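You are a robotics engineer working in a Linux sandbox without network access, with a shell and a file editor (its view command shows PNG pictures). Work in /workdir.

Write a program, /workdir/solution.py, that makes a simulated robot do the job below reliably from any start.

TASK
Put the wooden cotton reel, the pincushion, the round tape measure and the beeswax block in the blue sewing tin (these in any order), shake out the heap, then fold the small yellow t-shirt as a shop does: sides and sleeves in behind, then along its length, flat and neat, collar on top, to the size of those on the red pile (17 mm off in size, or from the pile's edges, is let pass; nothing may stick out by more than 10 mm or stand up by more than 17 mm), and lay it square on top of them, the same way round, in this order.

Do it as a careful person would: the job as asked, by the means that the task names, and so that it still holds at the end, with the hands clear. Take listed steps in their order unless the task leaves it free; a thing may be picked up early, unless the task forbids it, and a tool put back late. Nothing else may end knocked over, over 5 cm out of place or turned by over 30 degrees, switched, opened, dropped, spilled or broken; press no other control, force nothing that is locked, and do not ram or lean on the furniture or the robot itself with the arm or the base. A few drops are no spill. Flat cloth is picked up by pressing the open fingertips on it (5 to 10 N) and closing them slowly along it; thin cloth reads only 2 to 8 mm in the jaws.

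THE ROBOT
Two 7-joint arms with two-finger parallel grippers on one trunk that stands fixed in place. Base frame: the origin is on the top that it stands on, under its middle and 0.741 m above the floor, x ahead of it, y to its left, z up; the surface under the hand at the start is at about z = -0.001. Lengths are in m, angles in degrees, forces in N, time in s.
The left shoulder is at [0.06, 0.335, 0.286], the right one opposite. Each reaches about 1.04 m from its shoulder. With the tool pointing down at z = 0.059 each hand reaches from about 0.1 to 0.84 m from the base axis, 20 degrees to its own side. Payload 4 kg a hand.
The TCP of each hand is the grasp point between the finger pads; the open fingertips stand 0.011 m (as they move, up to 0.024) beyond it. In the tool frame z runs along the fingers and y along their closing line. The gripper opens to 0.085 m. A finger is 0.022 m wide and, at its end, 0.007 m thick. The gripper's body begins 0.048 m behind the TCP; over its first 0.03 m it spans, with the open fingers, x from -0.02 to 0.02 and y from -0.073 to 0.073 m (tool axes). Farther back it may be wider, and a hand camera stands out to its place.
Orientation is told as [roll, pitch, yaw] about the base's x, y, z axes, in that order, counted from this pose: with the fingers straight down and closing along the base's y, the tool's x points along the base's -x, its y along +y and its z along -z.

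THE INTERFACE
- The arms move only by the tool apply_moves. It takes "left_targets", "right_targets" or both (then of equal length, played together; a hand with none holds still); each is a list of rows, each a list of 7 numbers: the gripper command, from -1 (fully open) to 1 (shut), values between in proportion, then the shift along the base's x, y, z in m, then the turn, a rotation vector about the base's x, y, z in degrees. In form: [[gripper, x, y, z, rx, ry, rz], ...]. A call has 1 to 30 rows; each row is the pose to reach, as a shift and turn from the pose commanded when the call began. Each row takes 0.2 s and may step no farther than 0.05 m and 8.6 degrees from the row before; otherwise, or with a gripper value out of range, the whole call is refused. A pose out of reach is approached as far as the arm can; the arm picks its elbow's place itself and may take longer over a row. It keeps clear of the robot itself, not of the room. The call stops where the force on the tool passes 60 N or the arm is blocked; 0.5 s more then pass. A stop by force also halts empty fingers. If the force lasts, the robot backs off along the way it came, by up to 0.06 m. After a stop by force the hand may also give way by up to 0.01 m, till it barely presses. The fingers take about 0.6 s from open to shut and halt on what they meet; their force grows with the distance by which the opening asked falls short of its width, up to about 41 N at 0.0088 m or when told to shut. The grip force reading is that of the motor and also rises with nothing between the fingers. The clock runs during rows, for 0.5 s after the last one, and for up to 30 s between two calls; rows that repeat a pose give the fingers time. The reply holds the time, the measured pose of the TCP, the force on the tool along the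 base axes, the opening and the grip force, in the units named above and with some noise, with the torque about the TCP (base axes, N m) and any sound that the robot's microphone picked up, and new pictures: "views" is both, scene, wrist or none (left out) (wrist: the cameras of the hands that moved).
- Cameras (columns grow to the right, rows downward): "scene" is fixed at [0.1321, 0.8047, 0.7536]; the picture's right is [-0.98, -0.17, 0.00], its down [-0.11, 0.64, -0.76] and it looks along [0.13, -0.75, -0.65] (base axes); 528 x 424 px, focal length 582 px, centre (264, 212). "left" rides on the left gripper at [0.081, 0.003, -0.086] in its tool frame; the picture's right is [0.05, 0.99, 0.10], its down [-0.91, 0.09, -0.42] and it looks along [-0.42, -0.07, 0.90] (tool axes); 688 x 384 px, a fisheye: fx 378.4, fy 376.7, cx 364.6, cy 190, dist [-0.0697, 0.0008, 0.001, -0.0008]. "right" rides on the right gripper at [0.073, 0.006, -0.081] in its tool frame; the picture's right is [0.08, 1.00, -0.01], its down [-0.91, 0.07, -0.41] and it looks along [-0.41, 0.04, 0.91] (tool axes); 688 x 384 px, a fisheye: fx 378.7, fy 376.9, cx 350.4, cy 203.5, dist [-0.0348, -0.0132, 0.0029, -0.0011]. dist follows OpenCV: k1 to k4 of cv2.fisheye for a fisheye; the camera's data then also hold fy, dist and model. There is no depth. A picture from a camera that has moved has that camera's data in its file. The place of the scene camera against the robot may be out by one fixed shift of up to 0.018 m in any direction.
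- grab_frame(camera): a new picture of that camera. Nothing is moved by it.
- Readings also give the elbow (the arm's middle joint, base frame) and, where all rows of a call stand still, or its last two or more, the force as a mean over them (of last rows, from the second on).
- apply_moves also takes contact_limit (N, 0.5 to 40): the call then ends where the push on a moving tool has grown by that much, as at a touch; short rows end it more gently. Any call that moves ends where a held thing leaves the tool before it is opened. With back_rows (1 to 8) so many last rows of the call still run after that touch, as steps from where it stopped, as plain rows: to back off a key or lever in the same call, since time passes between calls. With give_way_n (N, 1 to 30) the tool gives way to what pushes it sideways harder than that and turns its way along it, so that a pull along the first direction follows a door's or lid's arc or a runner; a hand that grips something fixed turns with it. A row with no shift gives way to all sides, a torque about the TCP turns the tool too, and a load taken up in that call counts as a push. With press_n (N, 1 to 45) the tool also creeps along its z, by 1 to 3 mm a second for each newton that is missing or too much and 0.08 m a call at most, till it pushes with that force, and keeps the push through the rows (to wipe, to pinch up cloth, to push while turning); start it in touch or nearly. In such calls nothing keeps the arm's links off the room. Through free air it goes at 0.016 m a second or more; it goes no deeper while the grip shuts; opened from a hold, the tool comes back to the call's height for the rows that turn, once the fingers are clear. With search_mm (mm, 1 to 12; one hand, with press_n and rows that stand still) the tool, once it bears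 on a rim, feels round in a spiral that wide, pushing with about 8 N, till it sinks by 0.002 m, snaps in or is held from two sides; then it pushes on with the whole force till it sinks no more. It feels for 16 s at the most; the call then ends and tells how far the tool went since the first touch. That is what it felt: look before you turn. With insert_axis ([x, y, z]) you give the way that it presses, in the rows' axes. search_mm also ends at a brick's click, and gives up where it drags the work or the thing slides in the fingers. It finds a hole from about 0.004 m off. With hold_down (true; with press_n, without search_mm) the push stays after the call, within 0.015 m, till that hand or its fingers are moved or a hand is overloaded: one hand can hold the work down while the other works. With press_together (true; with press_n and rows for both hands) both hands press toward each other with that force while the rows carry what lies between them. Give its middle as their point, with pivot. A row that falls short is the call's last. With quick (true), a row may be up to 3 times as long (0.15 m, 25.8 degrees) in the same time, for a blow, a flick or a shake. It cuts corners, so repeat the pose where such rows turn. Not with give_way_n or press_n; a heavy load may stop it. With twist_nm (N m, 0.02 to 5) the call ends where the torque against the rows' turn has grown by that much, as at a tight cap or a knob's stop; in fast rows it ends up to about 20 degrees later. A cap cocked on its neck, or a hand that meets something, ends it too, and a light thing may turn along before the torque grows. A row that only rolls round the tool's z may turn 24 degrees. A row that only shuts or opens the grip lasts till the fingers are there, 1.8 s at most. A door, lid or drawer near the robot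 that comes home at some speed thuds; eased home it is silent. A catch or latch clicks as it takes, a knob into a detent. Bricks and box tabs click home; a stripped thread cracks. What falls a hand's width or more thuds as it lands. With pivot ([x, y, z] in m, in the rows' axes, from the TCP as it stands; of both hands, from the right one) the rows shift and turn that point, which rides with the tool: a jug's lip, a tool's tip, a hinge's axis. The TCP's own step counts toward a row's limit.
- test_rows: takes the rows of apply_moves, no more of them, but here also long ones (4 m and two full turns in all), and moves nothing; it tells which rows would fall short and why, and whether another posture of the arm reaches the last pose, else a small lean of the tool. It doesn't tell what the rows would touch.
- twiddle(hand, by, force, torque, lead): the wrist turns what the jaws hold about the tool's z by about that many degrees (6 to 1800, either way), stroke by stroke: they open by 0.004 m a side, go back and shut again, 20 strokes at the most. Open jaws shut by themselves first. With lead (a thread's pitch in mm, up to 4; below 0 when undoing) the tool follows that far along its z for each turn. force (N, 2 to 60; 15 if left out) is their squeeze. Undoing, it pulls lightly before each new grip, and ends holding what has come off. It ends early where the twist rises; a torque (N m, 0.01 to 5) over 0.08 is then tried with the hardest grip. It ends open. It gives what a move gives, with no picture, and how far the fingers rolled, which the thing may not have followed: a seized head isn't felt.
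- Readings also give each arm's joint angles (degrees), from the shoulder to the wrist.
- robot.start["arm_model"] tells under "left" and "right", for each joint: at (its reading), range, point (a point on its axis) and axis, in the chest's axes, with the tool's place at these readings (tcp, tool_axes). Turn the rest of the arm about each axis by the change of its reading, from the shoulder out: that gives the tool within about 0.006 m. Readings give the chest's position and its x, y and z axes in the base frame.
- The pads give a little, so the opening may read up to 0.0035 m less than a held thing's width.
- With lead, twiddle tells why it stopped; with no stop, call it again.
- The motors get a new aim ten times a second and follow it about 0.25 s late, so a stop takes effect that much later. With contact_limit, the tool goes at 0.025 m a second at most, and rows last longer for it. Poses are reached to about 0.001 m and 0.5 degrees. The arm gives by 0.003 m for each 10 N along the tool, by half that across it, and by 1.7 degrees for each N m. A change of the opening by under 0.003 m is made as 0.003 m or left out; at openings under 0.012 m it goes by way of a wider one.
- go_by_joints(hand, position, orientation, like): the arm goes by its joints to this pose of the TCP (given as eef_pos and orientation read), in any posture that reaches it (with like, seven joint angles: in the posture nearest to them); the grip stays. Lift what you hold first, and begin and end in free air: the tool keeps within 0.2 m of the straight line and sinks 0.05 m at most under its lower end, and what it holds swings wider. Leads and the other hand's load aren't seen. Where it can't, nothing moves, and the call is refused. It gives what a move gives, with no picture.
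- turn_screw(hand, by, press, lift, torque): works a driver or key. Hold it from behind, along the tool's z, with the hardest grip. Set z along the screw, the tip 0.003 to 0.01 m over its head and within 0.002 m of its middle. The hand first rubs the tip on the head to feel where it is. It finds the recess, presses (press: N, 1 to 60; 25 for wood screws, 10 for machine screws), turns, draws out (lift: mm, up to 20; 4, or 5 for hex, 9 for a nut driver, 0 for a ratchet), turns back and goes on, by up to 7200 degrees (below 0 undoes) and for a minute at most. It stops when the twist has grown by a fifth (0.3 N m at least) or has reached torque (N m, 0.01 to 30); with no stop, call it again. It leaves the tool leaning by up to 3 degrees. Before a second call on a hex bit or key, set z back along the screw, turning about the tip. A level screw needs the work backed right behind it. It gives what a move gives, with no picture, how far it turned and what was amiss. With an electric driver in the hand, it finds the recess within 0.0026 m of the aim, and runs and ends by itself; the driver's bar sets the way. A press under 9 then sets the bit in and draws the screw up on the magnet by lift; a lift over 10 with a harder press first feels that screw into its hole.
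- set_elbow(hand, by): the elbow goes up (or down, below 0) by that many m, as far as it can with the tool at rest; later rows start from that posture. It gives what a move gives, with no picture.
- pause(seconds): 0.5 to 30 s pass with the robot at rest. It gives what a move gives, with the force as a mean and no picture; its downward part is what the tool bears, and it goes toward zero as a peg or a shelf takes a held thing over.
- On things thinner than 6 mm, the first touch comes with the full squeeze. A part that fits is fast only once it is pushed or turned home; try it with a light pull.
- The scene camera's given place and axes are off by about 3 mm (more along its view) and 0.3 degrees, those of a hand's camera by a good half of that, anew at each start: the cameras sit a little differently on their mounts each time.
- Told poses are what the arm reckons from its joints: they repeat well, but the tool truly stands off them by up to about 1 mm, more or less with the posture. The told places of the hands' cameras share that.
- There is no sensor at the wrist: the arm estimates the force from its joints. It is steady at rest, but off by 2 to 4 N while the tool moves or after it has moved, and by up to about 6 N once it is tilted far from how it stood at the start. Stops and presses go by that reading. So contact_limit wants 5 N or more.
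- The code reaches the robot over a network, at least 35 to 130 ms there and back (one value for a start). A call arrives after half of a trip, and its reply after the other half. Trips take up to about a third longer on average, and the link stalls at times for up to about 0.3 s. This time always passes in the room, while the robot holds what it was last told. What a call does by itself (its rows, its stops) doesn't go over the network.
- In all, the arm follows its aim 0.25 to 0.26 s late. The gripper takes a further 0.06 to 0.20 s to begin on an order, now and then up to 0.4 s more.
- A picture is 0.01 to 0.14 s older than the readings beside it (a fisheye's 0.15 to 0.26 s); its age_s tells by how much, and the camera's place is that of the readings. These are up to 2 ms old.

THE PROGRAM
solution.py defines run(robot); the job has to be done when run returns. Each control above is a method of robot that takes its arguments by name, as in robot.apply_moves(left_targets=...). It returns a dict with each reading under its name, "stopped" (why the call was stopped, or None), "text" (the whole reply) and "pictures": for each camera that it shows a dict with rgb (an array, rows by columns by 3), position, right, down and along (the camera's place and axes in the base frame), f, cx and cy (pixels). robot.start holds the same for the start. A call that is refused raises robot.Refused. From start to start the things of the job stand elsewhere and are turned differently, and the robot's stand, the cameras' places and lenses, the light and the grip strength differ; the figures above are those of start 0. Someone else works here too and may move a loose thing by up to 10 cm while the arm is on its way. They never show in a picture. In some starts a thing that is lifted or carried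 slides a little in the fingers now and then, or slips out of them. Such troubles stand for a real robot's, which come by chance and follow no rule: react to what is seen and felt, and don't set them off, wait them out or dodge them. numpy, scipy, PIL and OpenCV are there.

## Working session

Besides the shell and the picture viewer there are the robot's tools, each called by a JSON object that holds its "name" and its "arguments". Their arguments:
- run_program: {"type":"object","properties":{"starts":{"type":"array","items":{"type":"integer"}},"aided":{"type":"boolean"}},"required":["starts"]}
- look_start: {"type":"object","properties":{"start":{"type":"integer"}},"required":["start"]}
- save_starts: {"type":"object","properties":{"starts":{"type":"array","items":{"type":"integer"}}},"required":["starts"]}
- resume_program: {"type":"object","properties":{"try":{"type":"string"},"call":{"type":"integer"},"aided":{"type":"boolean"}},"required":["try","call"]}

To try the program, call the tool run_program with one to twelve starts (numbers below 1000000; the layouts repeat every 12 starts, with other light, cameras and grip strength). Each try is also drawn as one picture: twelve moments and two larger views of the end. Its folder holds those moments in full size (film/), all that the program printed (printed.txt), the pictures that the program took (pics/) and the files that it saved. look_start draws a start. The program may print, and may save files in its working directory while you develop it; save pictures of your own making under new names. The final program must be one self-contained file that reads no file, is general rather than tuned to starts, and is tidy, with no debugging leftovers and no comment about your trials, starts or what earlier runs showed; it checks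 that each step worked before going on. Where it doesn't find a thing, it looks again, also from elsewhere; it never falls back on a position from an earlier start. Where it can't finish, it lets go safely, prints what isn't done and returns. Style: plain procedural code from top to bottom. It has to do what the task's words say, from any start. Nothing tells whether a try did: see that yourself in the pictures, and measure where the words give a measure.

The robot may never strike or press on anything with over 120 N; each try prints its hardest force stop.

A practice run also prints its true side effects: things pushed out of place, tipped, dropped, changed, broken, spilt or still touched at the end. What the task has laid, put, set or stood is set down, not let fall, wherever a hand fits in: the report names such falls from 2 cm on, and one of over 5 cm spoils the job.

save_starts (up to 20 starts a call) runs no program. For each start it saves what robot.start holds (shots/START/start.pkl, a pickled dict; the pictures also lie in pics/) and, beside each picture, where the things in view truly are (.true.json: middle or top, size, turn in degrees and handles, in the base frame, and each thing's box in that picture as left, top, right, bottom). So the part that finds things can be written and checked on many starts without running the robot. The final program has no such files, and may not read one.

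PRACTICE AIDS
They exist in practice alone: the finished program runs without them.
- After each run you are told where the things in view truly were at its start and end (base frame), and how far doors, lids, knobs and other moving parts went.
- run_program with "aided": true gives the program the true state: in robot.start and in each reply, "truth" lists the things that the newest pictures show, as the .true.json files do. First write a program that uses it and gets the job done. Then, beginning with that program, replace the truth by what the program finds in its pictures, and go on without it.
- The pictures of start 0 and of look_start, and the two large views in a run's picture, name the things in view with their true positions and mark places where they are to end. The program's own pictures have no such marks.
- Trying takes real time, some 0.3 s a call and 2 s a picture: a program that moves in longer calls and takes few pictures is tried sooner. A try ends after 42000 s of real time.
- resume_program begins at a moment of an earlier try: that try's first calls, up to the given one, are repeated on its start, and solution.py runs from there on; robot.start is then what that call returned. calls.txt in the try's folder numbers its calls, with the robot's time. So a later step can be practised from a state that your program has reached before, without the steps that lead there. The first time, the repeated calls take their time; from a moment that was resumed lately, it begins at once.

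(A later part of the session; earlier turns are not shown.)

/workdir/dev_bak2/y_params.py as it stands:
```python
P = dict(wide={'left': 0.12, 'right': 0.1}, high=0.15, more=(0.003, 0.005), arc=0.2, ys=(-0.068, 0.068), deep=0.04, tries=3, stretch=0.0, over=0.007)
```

```bash
cd /workdir && cat dev/d_things.py dev/e_cloth.py
```

```text
# ---------------------------------------------------------------- the tin and the small things

SLOTS = {'pincushion': (-0.031, 0.031), 'tape measure': (-0.03, -0.031), 'reel': (0.037, 0.033), 'beeswax': (0.037, -0.03)}


def in_tin(frame):
    return beside(st['tin'], TIN, frame) < -0.01


def locate(pictures, name, near, reach, but=()):
    """The frame of a thing that stands on the table, on the board or in the tin; None if it is not seen."""
    frame, score = find(pictures, name, near, reach, level(near), but)
    frame, score = find(pictures, name, frame, 0.012, level(frame) + (TIN_FLOOR if name != 'tin' and in_tin(frame) else 0), but)
    return frame if score > SURE else None


def place_tin(pictures, near, reach):
    """Note where the pictures show the tin; False if they don't."""
    frame = locate(pictures, 'tin', near, reach)
    if frame is not None:
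        st['tin'] = np.r_[frame[:2], st['tin'][2] + wrap(frame[2] - st['tin'][2], 180)]
    return frame is not None


def see_tin(near):
    """Look at the tin, searching more widely if need be, and give the pictures."""
    for reach, heights in ((0.14, (0.36, 0.42)), (0.3, (0.45, 0.55)), (0.6, (0.55, 0.62))):
        pictures = view(patch(near, (-reach, -0.8 * reach), (reach, 0.8 * reach), 0.02), heights, enough=0.9)
        if place_tin(pictures, near, reach + 0.06):
            return pictures
    raise Failed('the tin is not to be seen')


def see_things():
    """Find the board, the tin and the four small things anew."""
    pictures, st['things'] = see_tin(st['board']), {}
    frame, score = find(pictures, 'board', st['board'], 0.11)
    if score > SURE:
        st['board'] = frame
    for reach in (0.24, 0.3, 0.5):
        for name in (name for name in SIZES if name not in st['things']):
            frame = locate(pictures, name, st['board'], reach, [(frame, SIZES[other]) for other, frame in st['things'].items()])
            if frame is not None:
                st['things'][name] = frame
        if len(st['things']) == len(SIZES):
            return
        pictures = view(patch(st['board'], (-reach, -reach), (reach, reach), 0.02), (0.45, 0.55), most=3)
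    raise Failed('not to be seen: ' + ', '.join(name for name in SIZES if name not in st['things']))


def finger_room(name, closing, gap):
    """How near the open fingers come to the tin and to the other things."""
    fingers = out_of(np.r_[st['things'][name][:2], closing], [(x * (gap / 2 + 0.006), y) for x in (-1, 1) for y in (-0.007, 0.007)])
    gaps = [beside(st['tin'], TIN, fingers) - 0.003]
    gaps += [length(fingers[:, :2] - frame[:2]) - SIZES[other][0] / 2 for other, frame in st['things'].items() if other != name]
    return np.min(gaps) - 0.007


def plan_lift(start, end, closings, lift):
    """A plan to go down to one place and over to another, with the closing line's bearing at each."""
    first, second = (tool(closing + 90) for closing in closings)
    top = max(start[2], end[2]) + lift
    path = [(start + 0.145 * UP, first, 16), (start + 0.06 * UP, first, 8), (start, first, 0), (np.r_[start[:2], top], first, 0),
            (np.r_[end[:2], top], second, 0), (end, second, 0)]
    return cheapest([plan_either_way({hand: path}) for hand in HANDS])


def take_over(best, gap, least):
    """Grip, carry and set down as planned, unless the jaws hold less than `least`."""
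    begin(best)
    (hand, path), = best['path'].items()
    if move({hand: [(*path[1], gap)]}) and move({hand: [path[2]]}, contact_limit=10):
        move({hand: [(None, None, 0.0)]})
        if jaw(hand) > least and move({hand: path[3:-1]}, pace=0.02) and jaw(hand) > least:
            move({hand: path[-1:]}, contact_limit=8)
    move({hand: [(None, None, gap)]})
    carry({hand: [(pose(hand)[0] + up * UP, upright(hand), slack) for up, slack in ((0.06, 8), (0.14, 25))]})


def choose_grip(name, misses):
    """The closing line's bearing and the opening that leave the fingers most room; another one after each miss."""
    yaw, (long, wide, _) = st['things'][name][2], SIZES[name]
    grips = [(yaw + 90, wide + 0.014), (yaw, long + 0.012)]
    if long == wide:
        grips = [(st['tin'][2] + angle, wide + 0.014) for angle in sorted(range(-75, 91, 15), key=abs)]
    return sorted(grips, key=lambda grip: -min(finger_room(name, *grip), 0.008))[misses % len(grips)]


def plan_into_tin(name, closing):
    frame, high = st['things'][name], SIZES[name][2]
    slots = out_of(st['tin'], np.array([(1, 1), (1, -1), (-1, 1), (-1, -1)]) * SLOTS[name], level(st['tin']) + TIN_FLOOR)
    slot = max(slots, key=lambda slot: min([0.055] + [length(slot[:2] - other[:2]) for other in st['things'].values() if in_tin(other)]))
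    above = (0.002 if high < 0.03 else 0.006) * UP
    return plan_lift(at(frame, level(frame)) + above, slot + above, (closing, closing + wrap(st['tin'][2] - closing, 180)), 0.048)


def put_in_tin(name, closing, gap):
    """Go above a thing, see whether it is still there, and carry it to a free quarter of the tin."""
    best = plan_into_tin(name, closing)
    begin(best)
    frame = locate([look(*best['path'])], name, st['things'][name], 0.012)
    if frame is not None:
        st['things'][name] = frame
        take_over(plan_into_tin(name, closing), gap, 0.01)


def fill_tin():
    tried = []
    for _ in range(16):
        see_things()
        outside = [name for name in SIZES if not in_tin(st['things'][name])]
        if not outside:
            return
        name = min(outside, key=tried.count)
        put_in_tin(name, *choose_grip(name, tried.count(name)))
        tried.append(name)
    raise Failed('not in the tin: ' + ', '.join(outside))


def plan_tin(start, goal):
    """A plan to carry the tin by one of its short walls."""
    walls = [[out_of(frame, (end * (TIN[0] / 2 + 0.001), 0), level(frame) + 0.011) for frame in (start, goal)] for end in (1, -1)]
    return cheapest([plan_lift(*wall, (start[2], goal[2]), 0.018) for wall in walls])


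def move_tin(goal):
    st['boxes'].pop('tin', None)
    for _ in range(5):
        best = plan_tin(st['tin'], goal)
        begin(best)
        if place_tin([look(*best['path'])], st['tin'], 0.015):
            take_over(plan_tin(st['tin'], goal), 0.024, -1)
            see_tin(goal)
        else:
            see_tin(st['tin'])
        if length(st['tin'][:2] - goal[:2]) < 0.015 and abs(st['tin'][2] - goal[2]) < 10:
            st['boxes']['tin'] = (st['tin'], (*TIN[:2], level(st['tin']) + TIN_FLOOR + SIZES['reel'][2]))
            return
    raise Failed('the tin does not get to its place')


# ---------------------------------------------------------------- handling cloth

SIDE = {'left': 1, 'right': -1}
WIDTH = 0.178                       # of the folded shirt
DIAGONAL = 0.455                    # from a held sleeve to the held far corner of the hem

# The shirt's outline on the folding place: laid down by a sleeve and the far corner of the hem, and lying open.
ACROSS = np.array([(-124, 262), (-146, 184), (-110, 160), (-130, -236), (-112, -252), (-54, -184), (76, -100), (96, -142),
                   (172, -130), (180, -26), (154, 102), (86, 190), (-20, 240)]) / 1000
OPEN = np.array([(-200, -160), (45, -162), (35, -200), (110, -245), (175, -175), (222, -55), (222, 55), (175, 175),
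                 (110, 245), (35, 200), (45, 162), (-200, 160)]) / 1000
STRIP = np.clip(OPEN, [-1, -WIDTH / 2], [1, WIDTH / 2])


def cloth_map(pictures, frame, height):
    """Where the pictures show yellow cloth round a frame, and where they show the table at all."""
    yellow, known = from_above(pictures, yellowness, frame, REACH, height)
    yellow *= free_room(out_of(frame, grid(REACH, CELL)), but='pile') > 0
    return cv2.morphologyEx((yellow > 0.22).astype(np.uint8), cv2.MORPH_OPEN, disc(3)), known


def see_cloth(frame, points, height=0.004, heights=(0.42, 0.52, 0.6), rounds=3):
    """The outline of the yellow cloth in a frame, from pictures of these points and of where it goes on beyond them."""
    pictures = []
    for _ in range(rounds):
        pictures += view(points, heights, enough=0.95)
        st['cloth'], known = cloth_map(pictures, frame, height)
        outline = outline_of(st['cloth'])
        if outline is None or area(outline) < 0.002:
            outline, points = None, patch(frame, (-0.3, -0.3), (0.3, 0.3))
            continue
        unseen = ~known & (cv2.dilate(filled(outline).astype(np.uint8), disc(3)) > 0)
        if unseen.sum() < 25:
            break
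        points = out_of(frame, grid(REACH, CELL)[~known & (cv2.dilate(unseen.astype(np.uint8), disc(15)) > 0)][::20], height)
    if outline is None:
        raise Failed('the yellow shirt is not to be seen')
    return outline


def print_shows(outline):
    """Whether the newest map shows the shirt's print, which is on its front."""
    inner = cv2.erode(filled(outline).astype(np.uint8), disc(15))
    return (inner > st['cloth']).sum() * CELL ** 2 > 0.0006


def walk(outline, index, distance):
    """The place on an outline that lies this far on from one of its points, and the way out there."""
    smooth = ndimage.gaussian_filter1d(np.roll(outline, -index, 0), 3, axis=0, mode='wrap')
    run = np.cumsum(length(np.diff(smooth, axis=0, prepend=smooth[:1])))
    k = np.abs(run - distance % run[-1]).argmin()
    along = unit(smooth[(k + 10) % len(smooth)] - smooth[k - 10])
    return smooth[k], np.array([along[1], -along[0]])


def plan_pinch(spots, then={}, gap=0.04, sweep=1.0):
    """A plan to pinch up cloth at spots (place, bearing of the outer finger) and go on by the waypoints `then`.

    With a sweep of 1 the inner finger stays at the place while the outer one comes to it.
    """
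    paths, shifts = {}, {}
    for hand, (place, out) in spots.items():
        shifts[hand], axes = sweep * gap / 2 * heading(out), tool(out + 90)
        middle = place + shifts[hand]
        middle[2] += level(patch(np.r_[middle[:2], out], (-gap / 2 - 0.008, -0.012), (gap / 2 + 0.008, 0.012)))
        paths[hand] = [(middle + up * UP, axes, slack) for up, slack in ((0.13, 46), (0.05, -35), (0, -35))] + then.get(hand, [])
    gaps, st['gap'] = st['gap'], dict(st['gap'], **dict.fromkeys(spots, gap))
    best, st['gap'] = plan_either_way(paths), gaps
    return dict(best, gap=gap, shifts=shifts)


def pinch(best):
    """Pinch as planned, a little farther in where the jaws stay empty, and give the waypoints that are to follow."""
    begin(best)
    empty = best['path']
    for deeper in (0, 0.4, 0.8):
        inward = {hand: -deeper * best['shifts'][hand] for hand in empty}
        move({hand: [(path[1][0] + inward[hand], path[1][1], best['gap']), (path[2][0] + inward[hand] + 0.008 * UP, path[2][1])]
              for hand, path in empty.items()})
        parts = np.r_[0, 0, 0, np.linspace(0, 1, 7)]
        rows = {hand + '_targets': [[grip_value(best['gap'] * (1 - part)), *(-part * best['shifts'][hand]), 0, 0, 0] for part in parts]
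                for hand in empty}
        command('apply_moves', **rows, press_n=8)
        st['gap'].update(dict.fromkeys(empty, 0.0))
        empty = {hand: path for hand, path in empty.items() if jaw(hand) < 0.0008}
        expect(all(jaw(hand) < 0.017 for hand in best['path']), 'the fingers hold more than cloth')
        if not empty:
            return {hand: path[3:] for hand, path in best['path'].items()}
        move({hand: [(pose(hand)[0] + 0.012 * UP,), (None, None, 0.025)] for hand in empty})
    raise Failed('the fingers find no cloth')


def kept(moved):
    if not moved:
        raise Failed('the cloth left a hand')


def release():
    """Lower whatever the hands hold, open them and go clear."""
    hands = [hand for hand in HANDS if holds(hand)]
    low = {hand: at(pose(hand)[0], level(pose(hand)[0]) + 0.05) for hand in hands}
    if any(pose(hand)[0][2] > low[hand][2] for hand in hands):
        with contextlib.suppress(Failed):
            carry({hand: [(np.minimum(low[hand], pose(hand)[0]), upright(hand), 86)] for hand in hands})
    if hands:
        with contextlib.suppress(Failed):
            move({hand: [(None, None, 0.035)] for hand in hands})
            carry({hand: [(pose(hand)[0] + 0.12 * UP, upright(hand), 46)] for hand in hands})


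def abreast(frame, width, stations, axes):
    """Waypoints for both hands side by side over a frame: (forward, height, lean allowed) each."""
    return {hand: [(out_of(frame, (x, SIDE[hand] * width / 2), height), axes[hand], slack) for x, height, slack in stations]
            for hand in HANDS}


def shake():
    swing = 0.035 * heading(st['place'][2])
    paths = {hand: [(pose(hand)[0] + f * swing, upright(hand), 60) for f in (1, 1, -1, -1, 1, 1, 0)] for hand in HANDS}
    kept(carry(paths, pace=0.1, rest=3, quick=True))


def plan_tip(hand, frame, outline, tip, deep, closings, then=((0.0, 0.37, 60), (0.17, 0.29, 60), (-0.11, 0.04, 46))):
    """A plan to pinch the cloth a little way in from a tip of its outline, with the closing line turned from it by one of some angles."""
    inward = unit(outline[length(outline - tip) < 0.05].mean(0) - tip)
    return cheapest((plan_pinch({hand: (out_of(frame, tip + deep * inward), closing)},
                                abreast(st['across'], DIAGONAL, then, dict.fromkeys(HANDS, tool(closing + 90))), 0.02 + deep, sweep=0)
                     for closing in frame[2] + bearing(inward) + np.array(closings)), BARRED)


def take_tip(frame, outline, tip):
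    """Take a tip of the cloth with the left hand; where that is out of its reach, the right hand draws it nearer first."""
    deep, closings = 0.035 if level(out_of(frame, outline)) == PILE[2] else 0.018, (0, 45, -45, 90)
    best = plan_tip('left', frame, outline, tip, deep, closings)
    if best['cost'] >= BARRED:
        pinch(plan_tip('right', frame, outline, tip, deep, closings, then=()))
        frame, (start, _), axes = st['place'], pose('right'), upright('right')
        carry({'right': [(start + 0.12 * UP, axes, 60), (at(frame, 0.12), axes, 60)]})
        release()
        outline = see_cloth(frame, patch(frame, (-0.12, -0.12), (0.12, 0.12)), 0.01, rounds=1)
        best = plan_tip('left', frame, outline, outline[length(outline).argmin()], 0.018, closings)
    pinch(best)


def take_tail():
    """Let the shirt hang from the left hand, lay its lowest part on the table and take its tip with the right hand."""
    place, axes = st['place'], upright('left')
    path = [(pose('left')[0] + 0.1 * UP, axes, 46), (out_of(place, (-0.07, -0.1), 0.57), axes, 86),
            (out_of(place, (-0.08, -0.12), 0.52), axes, 86), (out_of(place, (0.06, 0.24), 0.24), axes, 60)]
    make_way('right', arm_balls('left', plan({'left': path}, True)['q']['left']).reshape(-1, 4))
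    kept(carry({'left': path[:2]}, rest=2))
    kept(carry({'left': path[2:]}))
    frame = shifted(np.r_[path[3][0][:2], bearing(path[2][0] - path[3][0])], 0.3)
    outline = see_cloth(frame, patch(frame, (-0.06, -0.13), (0.14, 0.13)), heights=(0.33, 0.42), rounds=1)
    tip = outline[(length(outline - [-0.3, 0]) - 0.35 * outline[:, 1]).argmax()]
    pinch(plan_tip('right', frame, outline, tip, 0.03, (90, 55, 125, 20)))


def lay_across():
    """Stretch the shirt between the hands, shake it out, lay it down and give its outline."""
    axes = {hand: upright(hand) for hand in HANDS}
    raised = abreast(st['across'], DIAGONAL, [(0.0, 0.37, 60)], axes)
    kept(carry({hand: [(pose(hand)[0] + 0.06 * UP, axes[hand], 46)] + raised[hand] for hand in HANDS}))
    shake()
    carry(abreast(st['across'], DIAGONAL - 0.01, [(0.17, 0.31, 60), (0.17, 0.27, 60), (-0.11, 0.02, 35)], axes))
    release()
    return see_cloth(st['across'], patch(st['across'], (-0.1, -0.2), (0.2, 0.2)), 0.008, rounds=2)


def plan_shoulders(outline):
    """A plan to take the shoulders of a shirt that lies across, let it hang and lay it open."""
    place, spots = st['across'], {}
    cuff = (outline @ [0.8, -0.6]).argmax()
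    for hand in HANDS:
        point, out = walk(outline, cuff, 0.29 + SIDE[hand] * (0.072 + P['wide'][hand]))
        ways = [(out_of(place, point - 0.028 * out), place[2] + bearing(out) + skew) for skew in (0, 25, -25, 45, -45)]
        spots[hand] = cheapest((dict(plan_pinch({hand: way}), way=way) for way in ways), 15)['way']
    stations = [(0.03, 0.15, 60), (-0.1, 0.42, 60), *[(-0.23, 0.41, 60)] * 3, (-0.22, 0.36, 60), (-0.12, 0.3, 60), (0.15, 0.06, 46), (0.165, 0.008, 35)]
    return plan_pinch(spots, abreast(st['place'], 0.12 + 0.9 * sum(P['wide'].values()), stations, dict.fromkeys(HANDS, tool(place[2] + 90))))


def edge(outline, xs, side):
    """How far an outline reaches to one side at these places along it."""
    level = np.abs(outline[:, 0] - np.asarray(xs)[..., None]) < 1.5 * CELL
    return side * np.where(level, side * outline[:, 1], -1).max(-1)


def lined_up(frame, outline):
    """A frame along the shirt's middle with its origin half a shirt from the hem, and the outline in it."""
    for _ in range(3):
        hem = np.median(edge(outline[:, ::-1], np.linspace(-0.06, 0.06, 7), -1))
        xs = hem + np.linspace(0.06, 0.18, 7)
        slope, offset = np.polyfit(xs, (edge(outline, xs, 1) + edge(outline, xs, -1)) / 2, 1)
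        shift = np.array([hem + 0.2, offset + slope * (hem + 0.2), np.degrees(np.arctan(slope))])
        frame, outline = shifted(frame, *shift), into(shift, outline)
    return frame, outline


def arc(start, reach, skew, out, end, lean, aside):
    """Waypoints that turn held cloth over a line `reach` inward of it, leave it `end` above the surface and go clear."""
    line, path = start - reach * heading(out), []
    end += level(patch(np.r_[line[:2], out], (-reach - 0.03, -0.02), (-reach + 0.03, 0.02)))
    for angle in range(30, 181, 30):
        part = angle / 180
        across, up, _ = [reach - 0.004 * part, reach, 0] * heading(angle)
        path.append((line + across * heading(out) + (0.003 + 0.85 * up + end * part) * UP + min(1, 2 * part) * aside,
                     tool(out + 90 + skew * (1 - P['mirror'] * part), lean * max(0, 1.5 * part - 0.5), out), 46))
    away = path[-1][0] - 0.03 * heading(out)
    return path + [(away + up * UP, *path[-1][1:]) for up in (0.02, 0.1)]


def plan_fold(grips, out, end, gap, lean, stretch=0.0):
    """A plan to pinch cloth at two grips (place, distance from the fold, skew of the jaws) and fold it over."""
    middle = (grips[0][0] + grips[1][0]) / 2
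    order = sorted((HANDS, HANDS[::-1]), key=lambda hands: sum(length(grip[0] - shoulder(hand)) ** 2 for hand, grip in zip(hands, grips)))
    return cheapest((plan_pinch({hand: (place, out + skew) for hand, (place, _, skew) in zip(hands, grips)},
                                {hand: arc(*grip, out, end, lean, stretch * unit(grip[0] - middle)) for hand, grip in zip(hands, grips)}, gap)
                     for hands in order), 20)


def plan_side(frame, outline, side, line):
    """A plan to fold a side in by its hem and its sleeve."""
    sleeve = np.arange(0.03, 0.14, 0.004)
    cuff = sleeve[(ndimage.uniform_filter1d(side * edge(outline, sleeve, side), 7) + P['high'] * sleeve).argmax()]

    hem = np.median(edge(outline[:, ::-1], side * np.linspace(0.1, 0.13, 5), -1))

    def grip(x, deep, more, skew=0):
        y = edge(outline, max(x, hem + 0.035), side) - side * deep
        return out_of(frame, (x, y)), side * (y - line) + more, side * skew

    return cheapest((plan_fold([grip(hem + 0.04 - skew / 4000, 0.024, P['more'][0], skew), grip(cuff, deep, P['more'][1])], frame[2] + 90 * side, 0.012, 0.04, 30)
                     for skew, deep in ((0, 0.024), (35, 0.024), (0, 0.045), (55, 0.024), (80, 0.024), (35, 0.06))), 60)


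def plan_length(frame, outline):
    """A plan to fold the collar end over the hem end by the shoulders."""
    ys = np.array(P['ys']) + (edge(outline, 0.1, 1) + edge(outline, 0.1, -1)) / 2
    xs, line = edge(outline[:, ::-1], ys, 1), outline[:, 0].max() - PILE[0] - 0.007
    return cheapest((plan_fold([(out_of(frame, (x, y), 0.003), x - line, skew) for x, y, skew in zip(xs - deep, ys, skews)],
                               frame[2], 0.015, gap, 10, P['stretch'])
                     for skews in ((0, 0), (0, 35), (-35, 0)) for deep, gap in ((P['deep'], P['deep'] + 0.01), (0.035, 0.036))), 60)


def lead_cloth(best, pace=0.03):
    """Pinch cloth, lead it as planned and open the fingers on the last two steps; give the place that it got to."""
    then = pinch(best)
    arrived = move({hand: path[:-2] for hand, path in then.items()}, pace)
    end = np.mean([pose(hand)[0] for hand in then], 0)
    if arrived:
        move({hand: [(None, None, 0.025)] + path[-2:] for hand, path in then.items()}, 0.02)
    release()
    return end


def packet_of(frame, outline):
    """The frame of a folded shirt (x toward the collar, as about in the given frame) and the outline in it."""
    for _ in range(3):
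        middle = (outline.min(0) + outline.max(0)) / 2
        xs, ys = middle[0] + np.linspace(-0.085, 0.05, 12), middle[1] + np.linspace(-0.07, 0.07, 12)
        left, right, fold = edge(outline, xs, 1), edge(outline, xs, -1), edge(outline[:, ::-1], ys, -1)
        slope = (np.polyfit(xs, left, 1)[0] + np.polyfit(xs, right, 1)[0] - np.polyfit(ys, fold, 1)[0]) / 3
        shift = np.array([(np.median(fold) + outline[:, 0].max()) / 2, np.median(left + right) / 2, np.degrees(np.arctan(slope))])
        frame, outline = shifted(frame, *shift), into(shift, outline)
    return frame, outline
```

```bash
cd /workdir && cat dev/f_pile.py dev/g_job.py dev/y_params.py
```

```text
# ---------------------------------------------------------------- onto the pile

GRIP_DEPTH = 0.02                   # how far in from its edge the folded shirt is pinched
SPREAD = 0.08                       # how far from its middle the folded shirt rubs on what it lies on, on average
AXLE = 0.044                        # how far behind its middle it turns when it is trailed
CORNERS = np.array([(1, 1), (-1, 1), (-1, -1), (1, -1)]) * PILE[:2] / 2
RIM = np.linspace(CORNERS, np.roll(CORNERS, 1, 0), 5, endpoint=False).reshape(-1, 2)


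def see_pile():
    """Find the frame of the pile's top shirt, with x toward its collar and away from its print."""
    pictures = view(patch(st['pile'], (-0.14, -0.12), (0.14, 0.12), PILE[2]), (0.4, 0.48))
    frame, score = find(pictures, 'pile', st['pile'], 0.12)
    expect(score > SURE, 'the red pile is not to be seen')
    red, cells = from_above(pictures, redness, frame, 0.14, 0.034)[0], grid(0.14, CELL)
    inner = (np.abs(cells) < 0.07).all(2)
    red = red > 0.45 * np.median(red[inner])
    if cells[inner & ~red][:, 0].sum() > 0:
        frame, red = shifted(frame, 0, 0, 180), red[::-1, ::-1]
    exact = packet_of(frame, outline_of(red))[0]
    st['pile'][:] = exact if length(exact[:2] - frame[:2]) < 0.015 and abs(exact[2] - frame[2]) < 4 else frame


def see_packet(near):
    height = level(near) + 0.012
    outline = see_cloth(near, patch(near, (-0.14, -0.12), (0.14, 0.12), height), height, (0.4, 0.48))
    expect(print_shows(outline), 'the front of the shirt is not on top')
    rough = max((np.r_[outline.mean(0), yaw] for yaw in range(-40, 41, 5)), key=lambda frame: _overlap(into(frame, outline), CORNERS))
    packet, outline = packet_of(shifted(near, *rough), into(rough, outline))
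    expect(overlap(outline, CORNERS) > 0.8, 'the folded shirt is out of shape')
    return packet, outline


def fold_grip(outline):
    return np.array([np.median(edge(outline[:, ::-1], np.linspace(-0.06, 0.06, 7), -1)) + GRIP_DEPTH, 0])


def pulled(frames, grip, way, far):
    """Where the folded shirt slides when a grip is drawn so far, all the time in the same way as seen from the shirt."""
    pull, swing = heading(way)[..., :2], grip[..., ::-1] * [-1, 1]
    spin = (pull * swing).sum(-1) / SPREAD ** 2
    far = far / length(pull + spin[..., None] * swing)
    angle = np.degrees(spin * far)
    return frames + (far * np.sinc(angle / 360))[..., None] * heading(frames[..., 2] + way + angle / 2) + angle[..., None] * UP


def routes(packet, goal):
    """The frames along many routes on which the shirt, drawn by its fold, follows like a trailer to the goal.

    Each is made of a straight, a bend, a straight, a bend and a straight; a radius above zero bends to the left.
    """
    radii = np.outer((1, -1), (0.07, 0.095, 0.125, 0.17, 0.25)).ravel()
    lead, first, second, last = np.transpose([*itertools.product(np.arange(0, 0.25, 0.04), radii, radii, (0, 0.03, 0.08, 0.15, 0.22, 0.3))])
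    yaw = packet[2] + 180
    between = out_of(goal, np.c_[AXLE + last, -second]) - out_of(packet, np.c_[AXLE - lead, -first])
    slant = np.arcsin(np.clip((second - first) / length(between), -1, 1))
    across = bearing(between) - np.degrees(slant)
    bends = [np.abs(radius) * np.radians(np.sign(radius) * angle % 360) for radius, angle in ((first, across - yaw), (second, goal[2] + 180 - across))]
    legs = [(lead, np.inf), (bends[0], first), (length(between) * np.cos(slant), np.inf), (bends[1], second), (last, np.inf)]
    left, place = np.linspace(0, sum(long for long, _ in legs), 40), out_of(packet, (AXLE, 0))
    for long, radius in legs:
        part = np.clip(left, 0, long)
        angle = np.degrees(part / radius)
        left, place, yaw = left - long, place + (part * np.sinc(angle / 360))[..., None] * heading(yaw + angle / 2), yaw + angle
    return np.dstack([(place + AXLE * heading(yaw))[..., :2], yaw - 180])[:, np.abs(slant) < 1.5]


def best_route(packet, grip):
    """The frames along a short, smooth route to the pile with room round it; where room is short, it ends askew."""
    def ending(tug):
        frames = routes(packet, pulled(st['pile'], grip + [0, 0.07 * np.sign(tug)], 180 + P['way'] * np.sign(tug), -max(abs(tug), P['short'])))
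        swept = placed(frames[1:], RIM)
        steps, turns = length(np.diff(frames[..., :2], axis=0)), np.radians(np.diff(frames[..., 2], axis=0))
        near = np.clip(1 - beside(st['pile'], PILE, swept).min(2) / 0.06, 0.0, 2.5)
        room = free_room(swept, but='pile').min(2)
        crowded = lack(room, 0.025, 0.002) + lack(room, 0.005, 0.0005)
        costs = (steps * (10 + 20 * near + crowded) + turns ** 2 / steps * (0.1 + 8 * near + (turns / steps / 12) ** 4)).sum(0)
        return {'cost': costs.min() + 200 * abs(tug), 'frames': frames[:, costs.argmin()]}

    return cheapest(map(ending, (0, 0.08, -0.08, 0.14, -0.14, 0.2, -0.2)), 120)['frames']


def plan_drag(hand, frames, grip, heights):
    """A plan to pinch the folded shirt at a grip, lead it through frames at these heights and lay its edge out."""
    places, outs = placed(frames, grip[None])[:, 0], frames[:, 2] + 180
    path = [(at(place, height), tool(angle + 90), 58) for place, height, angle in zip(places, heights, outs)]
    end, axes, _ = path.pop()
    path += [(end + far * heading(outs[-1]) + up * UP, axes, 35) for far, up in ((0, 0), (0, -0.008), (0.035, 0.004), (0.035, 0.1))]
    return dict(plan_pinch({hand: (at(places[0], 0.004), outs[0])}, {hand: path[1:]}, 2 * GRIP_DEPTH), frames=frames, grips=places)


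def plan_transfer(grip, frames):
    """A plan to drag the folded shirt low along a route, lifting its fold only over the pile's edge."""
    places = placed(frames, grip[None])[:, 0]
    run = np.cumsum(length(np.diff(places, axis=0, prepend=places[:1])))
    fold = beside(st['pile'], PILE, placed(frames, grip + np.outer((-0.08, 0, 0.08), (0, 1))))
    first, rim = (run[off > -0.005][-1] for off in (fold.min(1), fold[:, 1]))
    nodes = np.linspace(0, run[-1], 2 + int(run[-1] / 0.04))
    heights = np.interp(nodes, [first - 0.12, first - 0.035, min(rim + 0.015, run[-1] - 0.06), run[-1]], [0.035, 0.1, 0.1, PILE[2] + 0.02])
    frames = np.column_stack([np.interp(nodes, run, column) for column in frames.T])
    return cheapest(plan_drag(hand, frames, grip, heights) for hand in HANDS)


def miss(frames):
    """How far the corners of a folded shirt in these frames lie from those of the pile."""
    return np.abs(into(st['pile'], placed(frames, CORNERS)) - CORNERS).max((-1, -2))


def plan_tug(packet, outline):
    """A plan for the pull at the fold that, alone or with one more, brings the shirt nearest to lying square on the pile."""
    y, askew, far = np.transpose([*itertools.product(np.linspace(-0.068, 0.068, 5), range(-60, 61, 12), np.geomspace(0.005, 0.2, 24))])
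    grips = np.c_[np.full_like(y, outline[:, 0].min() + GRIP_DEPTH), y]
    once, effort = pulled(packet, grips, 180 + askew, far), far * (0.05 + (askew / 160) ** 2 + (y / 0.3) ** 2)
    costs = effort + np.maximum(-free_room(placed(once, RIM), but='pile').min(1), 0)
    onward = [(miss(pulled(frame, grips[::2], 180 + askew[::2], far[::2])) + 1.5 * effort[::2]).min() for frame in once]
    costs += np.minimum(miss(once), 0.004 + np.array(onward))

    def plans():
        for i in np.argsort(costs)[:12]:
            grip = np.array([edge(outline[:, ::-1], y[i], -1) + GRIP_DEPTH, y[i]])
            frames = pulled(packet, grip, 180 + askew[i], np.linspace(0, far[i] + P['over'], 3 + int(far[i] / 0.04)))
            for hand in HANDS:
                yield dict(plan_drag(hand, frames, grip, [PILE[2] + 0.02] * len(frames)), gain=miss(packet) - costs[i])

    return cheapest(plans(), 60)


def edges_off(packet, outline):
    """How far each of the folded shirt's four edges lies out beyond the pile's."""
    points = into(st['pile'], out_of(packet, outline))
    return np.r_[points.max(0), -points.min(0)] - np.tile(PILE[:2], 2) / 2


def lay_on_pile(packet, outline):
    """Draw the folded shirt onto the pile and tug it square."""
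    see_pile()
    for _ in range(7):
        if beside(st['pile'], PILE, packet) > 0:
            best = plan_transfer(fold_grip(outline), best_route(packet, fold_grip(outline)))
        elif np.abs(edges_off(packet, outline) + 0.002).max() < 0.009 or (best := plan_tug(packet, outline))['gain'] < 0.002:
            break
        end = lead_cloth(best, 0.025)
        packet, outline = see_packet(best['frames'][length(best['grips'] - end[:2]).argmin()])
    expect(np.abs(edges_off(packet, outline) + 0.002).max() < P['final'], 'the shirt does not lie square on the pile')


# ---------------------------------------------------------------- the job

def best_frame(frames, costs, judge, good, apart):
    """The best of some frames by their rough costs, together with what a closer look by `judge` adds."""
    tried = []
    while len(tried) < 20 and len(frames) and min(tried, default=(np.inf,))[0] > costs.min() + good + 5 * len(tried):
        frame = frames[costs.argmin()]
        tried.append((costs.min() + judge(frame), *frame))
        different = length(frames[:, :2] - frame[:2]) + 0.002 * np.abs(frames[:, 2] - frame[2]) > apart
        frames, costs = frames[different], costs[different]
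    expect(tried, 'there is no room on the table')
    return np.array(min(tried)[1:])


def reach_cost(hand, places, x, y, *outs):
    """A rough cost for a hand to pinch at a spot, best with the first of these bearings, for each of many folding places."""
    leans, outs = np.radians([0, 16, -16, 25, -25, 35, -35])[:, None, None, None], np.array(outs)[:, None]
    tips = np.c_[placed(places, np.array([(x, y)]))[:, 0], np.zeros(len(places))]
    span = length(tips + (TIP + WRIST) * (np.sin(leans) * heading(places[:, 2] + outs + 90) + np.cos(leans) * UP) - shoulder(hand))
    costs = lack(span, 0.28, 0.015) + lack(-span, -0.68, 0.012) + lack(-span, -0.712, 0.001) + 6 * leans[..., 0] ** 2
    costs += np.abs(outs - outs[0]) / 3 + lack(length(tips[:, :2] - shoulder(hand)[:2]), 0.27, 0.008)
    return costs.min((0, 1)) + lack(np.abs(beside(st['board'], BOARD, tips)), 0.048, 0.009)


def pinching_cost(places, first, second):
    """The same for both hands at two spots."""
    return np.minimum(*(reach_cost('left', places, *a) + reach_cost('right', places, *b) for a, b in ((first, second), (second, first))))


def folding_cost(place):
    st['place'], cost = place, plan_length(shifted(place, 0.012), outline_of(filled(STRIP)))['cost']
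    for side in (-1, 1):
        cost += plan_side(place, outline_of(filled(OPEN)), side, side * WIDTH / 2)['cost'] if cost < BARRED else BARRED
    return cost


def opening_cost(across):
    st['across'] = across
    return plan_shoulders(outline_of(filled(ACROSS)))['cost']


def choose_place():
    """Choose where to fold, with room for the open shirt and its edges in reach, and where to lay it across first."""
    places = np.array([shifted(st['table'], along, out, yaw - 90) for along in np.arange(0.25, TABLE[0] - 0.25, 0.015)
                       for out in np.arange(0.25, 0.5, 0.015) for yaw in range(-40, 41, 10)])
    places = places[free_room(placed(places, RIM - [0.13, 0]), but='pile').min(1) > 0]
    room = free_room(placed(places, outline_of(filled(OPEN))[::20])).min(1)
    places, room = places[room > 0], room[room > 0]
    costs = lack(room, 0.035, 0.006) + lack(free_room(placed(places, OPEN[[3, 5, 6, 8]])), 0.085, 0.012).sum(1)
    costs += (places[:, 2] / 20) ** 2 + ((places[:, 2] + 90 - st['table'][2]) / 15) ** 2
    costs += pinching_cost(places, (0.2, 0.07, 0, 35), (0.2, -0.07, 0, -35))
    for side in (-1, 1):
        costs += pinching_cost(places, (-0.16, 0.16 * side, 90 * side, 125 * side, 170 * side), (0.11, 0.24 * side, 90 * side))
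    st['place'] = best_frame(places, costs, folding_cost, 40, 0.03)
    shifts = lattice((-0.08, -0.06), (0.08, 0.06), 13)
    places = np.array([shifted(st['place'], *shift) for shift in shifts])
    costs = lack(free_room(placed(places, ACROSS)).min(1), 0.06, 0.008) + (length(shifts) / 0.03) ** 2
    st['across'] = best_frame(places, costs + pinching_cost(places, (-0.058, 0.235, 82, 57), (0.17, -0.008, 12, -13)), opening_cost, 30, 0.025)


def see_heap():
    """Search the table for the yellow shirt, and give a frame at it and its outline."""
    for frame in [st['place'], st['pile']] + [shifted(st['table'], along, 0.4) for along in (0.35, 1.1)]:
        with contextlib.suppress(Failed):
            outline = see_cloth(frame, patch(frame, (-0.3, -0.15), (0, 0.15)), 0.01)
            middle = shifted(frame, *outline.mean(0))
            if level(middle) < PILE[2] and np.abs(outline).max() < REACH - 0.01:
                return frame, outline
            return middle, see_cloth(middle, patch(middle, (-0.15, -0.15), (0.15, 0.15)), level(middle) + 0.01)
    raise Failed('the yellow shirt is not to be seen')


def parking_place(heap):
    """A place for the tin that is out of the way of the folding and of the way from there to the pile."""
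    home = st['tin']
    goals = np.array([np.r_[shifted(st['table'], along, out)[:2], home[2] + wrap(st['table'][2] + yaw - home[2], 180)]
                      for along in np.arange(0.1, TABLE[0], 0.025) for out in np.arange(0.09, TABLE[1], 0.025) for yaw in (0, 45, 90, 135)])
    goals = goals[free_room(placed(goals, footprint(TIN))).min(1) > 0.008]
    swept = placed(np.linspace(home, goals, 14)[1:], footprint(TIN, 5))
    room = np.minimum(free_room(swept), beside(*heap, swept)).min((0, 2))
    frames = best_route(shifted(st['place'], -0.13, 0, 180), np.array([GRIP_DEPTH - PILE[0] / 2, 0]))
    busy = [(st['place'], (0.47, 0.52)), (st['board'], BOARD)] + [(frame, PILE) for frame in frames[::2]]
    clear = np.min([beside(*box, swept[-1]).min(1) for box in busy], 0)
    costs = lack(room, 0.02, 0.004) + lack(clear, 0.07, 0.012) + 5 * length(goals[:, :2] - home[:2]) + np.abs(goals[:, 2] - home[2]) / 60
    walls = placed(np.linspace(home, goals, 8), np.array([(TIN[0] / 2, 0), (-TIN[0] / 2, 0)]))
    spans = np.array([length(walls - shoulder(hand)[:2]) for hand in HANDS])
    costs += (lack(spans, 0.25, 0.01) + lack(-spans, -0.66, 0.005) + lack(into(st['table'], walls).min(-1), 0.1, 0.01)).max(1).min((0, 2))
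    return best_frame(goals, costs, lambda goal: 2 * plan_tin(home, goal)['cost'] + 2 * plan_tin(goal, home)['cost'], 30, 0.1)


def spread(frame, outline, tip):
    """Pick the shirt up by a tip, shake it out and lay it open, face down; give its frame and outline."""
    take_tip(frame, outline, tip)
    take_tail()
    outline = lay_across()
    expect(overlap(outline, ACROSS) > 0.82, 'the shirt is still tangled')
    expect(not print_shows(outline), 'the shirt lies face up')
    move(pinch(plan_shoulders(outline)))
    release()
    outline = see_cloth(st['place'], patch(st['place'], (-0.21, -0.22), (0.22, 0.22)))
    expect(not print_shows(outline), 'the shirt lies face up')
    frame, outline = lined_up(st['place'], outline)
    expect(overlap(outline, OPEN) > 0.88, 'the shirt does not lie open')
    return frame, outline


def fold(frame, outline):
    """Fold the open shirt's sides in and its collar end over; give the frame and outline of the folded shirt."""
    xs, line = np.linspace(-0.17, 0.13, 13), -WIDTH / 2
    for side in (-1, 1):
        lead_cloth(plan_side(frame, outline, side, line))
        outline = see_cloth(frame, patch(frame, (-0.21, -0.11), (0.23, 0.17 - 0.06 * side)), 0.01)
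        expect(np.abs(edge(outline, xs, side) - line).max() < 0.025, 'a side is not folded in straight')
        line = np.median(edge(outline, xs, side)) + WIDTH
    lead_cloth(plan_length(frame, outline))
    return see_packet(shifted(frame, -0.13, 0, 180))


def sleeve_tip(frame, outline):
    """The tip to start again by: the sleeve that brings the shirt face down if it can be told, else the right end."""
    places, face_up = out_of(frame, outline), int(print_shows(outline))
    for where, shape, cuffs in (('across', ACROSS, (0, 8)), ('across', ACROSS * [1, -1], (8, 0)), ('place', OPEN, (8, 3))):
        if overlap(into(st[where], places), shape) > 0.78:
            return outline[length(into(st[where], places) - 1.2 * shape[cuffs[face_up]]).argmin()]
    return outline[(length(outline - outline.mean(0)) - into(st['place'], places) @ [0.1, 0.3]).argmax()]


def put_shirt_away(frame, outline):
    tip = outline[(length(outline - outline.mean(0)) - 0.2 * length(outline - into(frame, st['board']))).argmax()]
    for _ in range(P['tries']):
        try:
            return lay_on_pile(*fold(*spread(frame, outline, tip)))
        except Failed as trouble:
            print('Starting again with the shirt:', trouble)
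            release()
            frame, outline = see_heap()
            tip = sleeve_tip(frame, outline)
    raise Failed('the shirt could not be folded')


def job():
    survey()
    fill_tin()
    home = st['tin']
    see_pile()
    choose_place()
    frame, outline = see_heap()
    move_tin(parking_place((shifted(frame, *(outline.min(0) + outline.max(0)) / 2), np.ptp(outline, axis=0))))
    put_shirt_away(frame, outline)
    move_tin(home)
    fill_tin()
P = dict(wide={'left': 0.12, 'right': 0.1}, high=0.15, more=(0.003, 0.005), ys=(-0.068, 0.068), deep=0.04, tries=2, stretch=0.007, over=0.011, mirror=2, way=0, short=0.06, final=0.1)
_overlap = overlap
```

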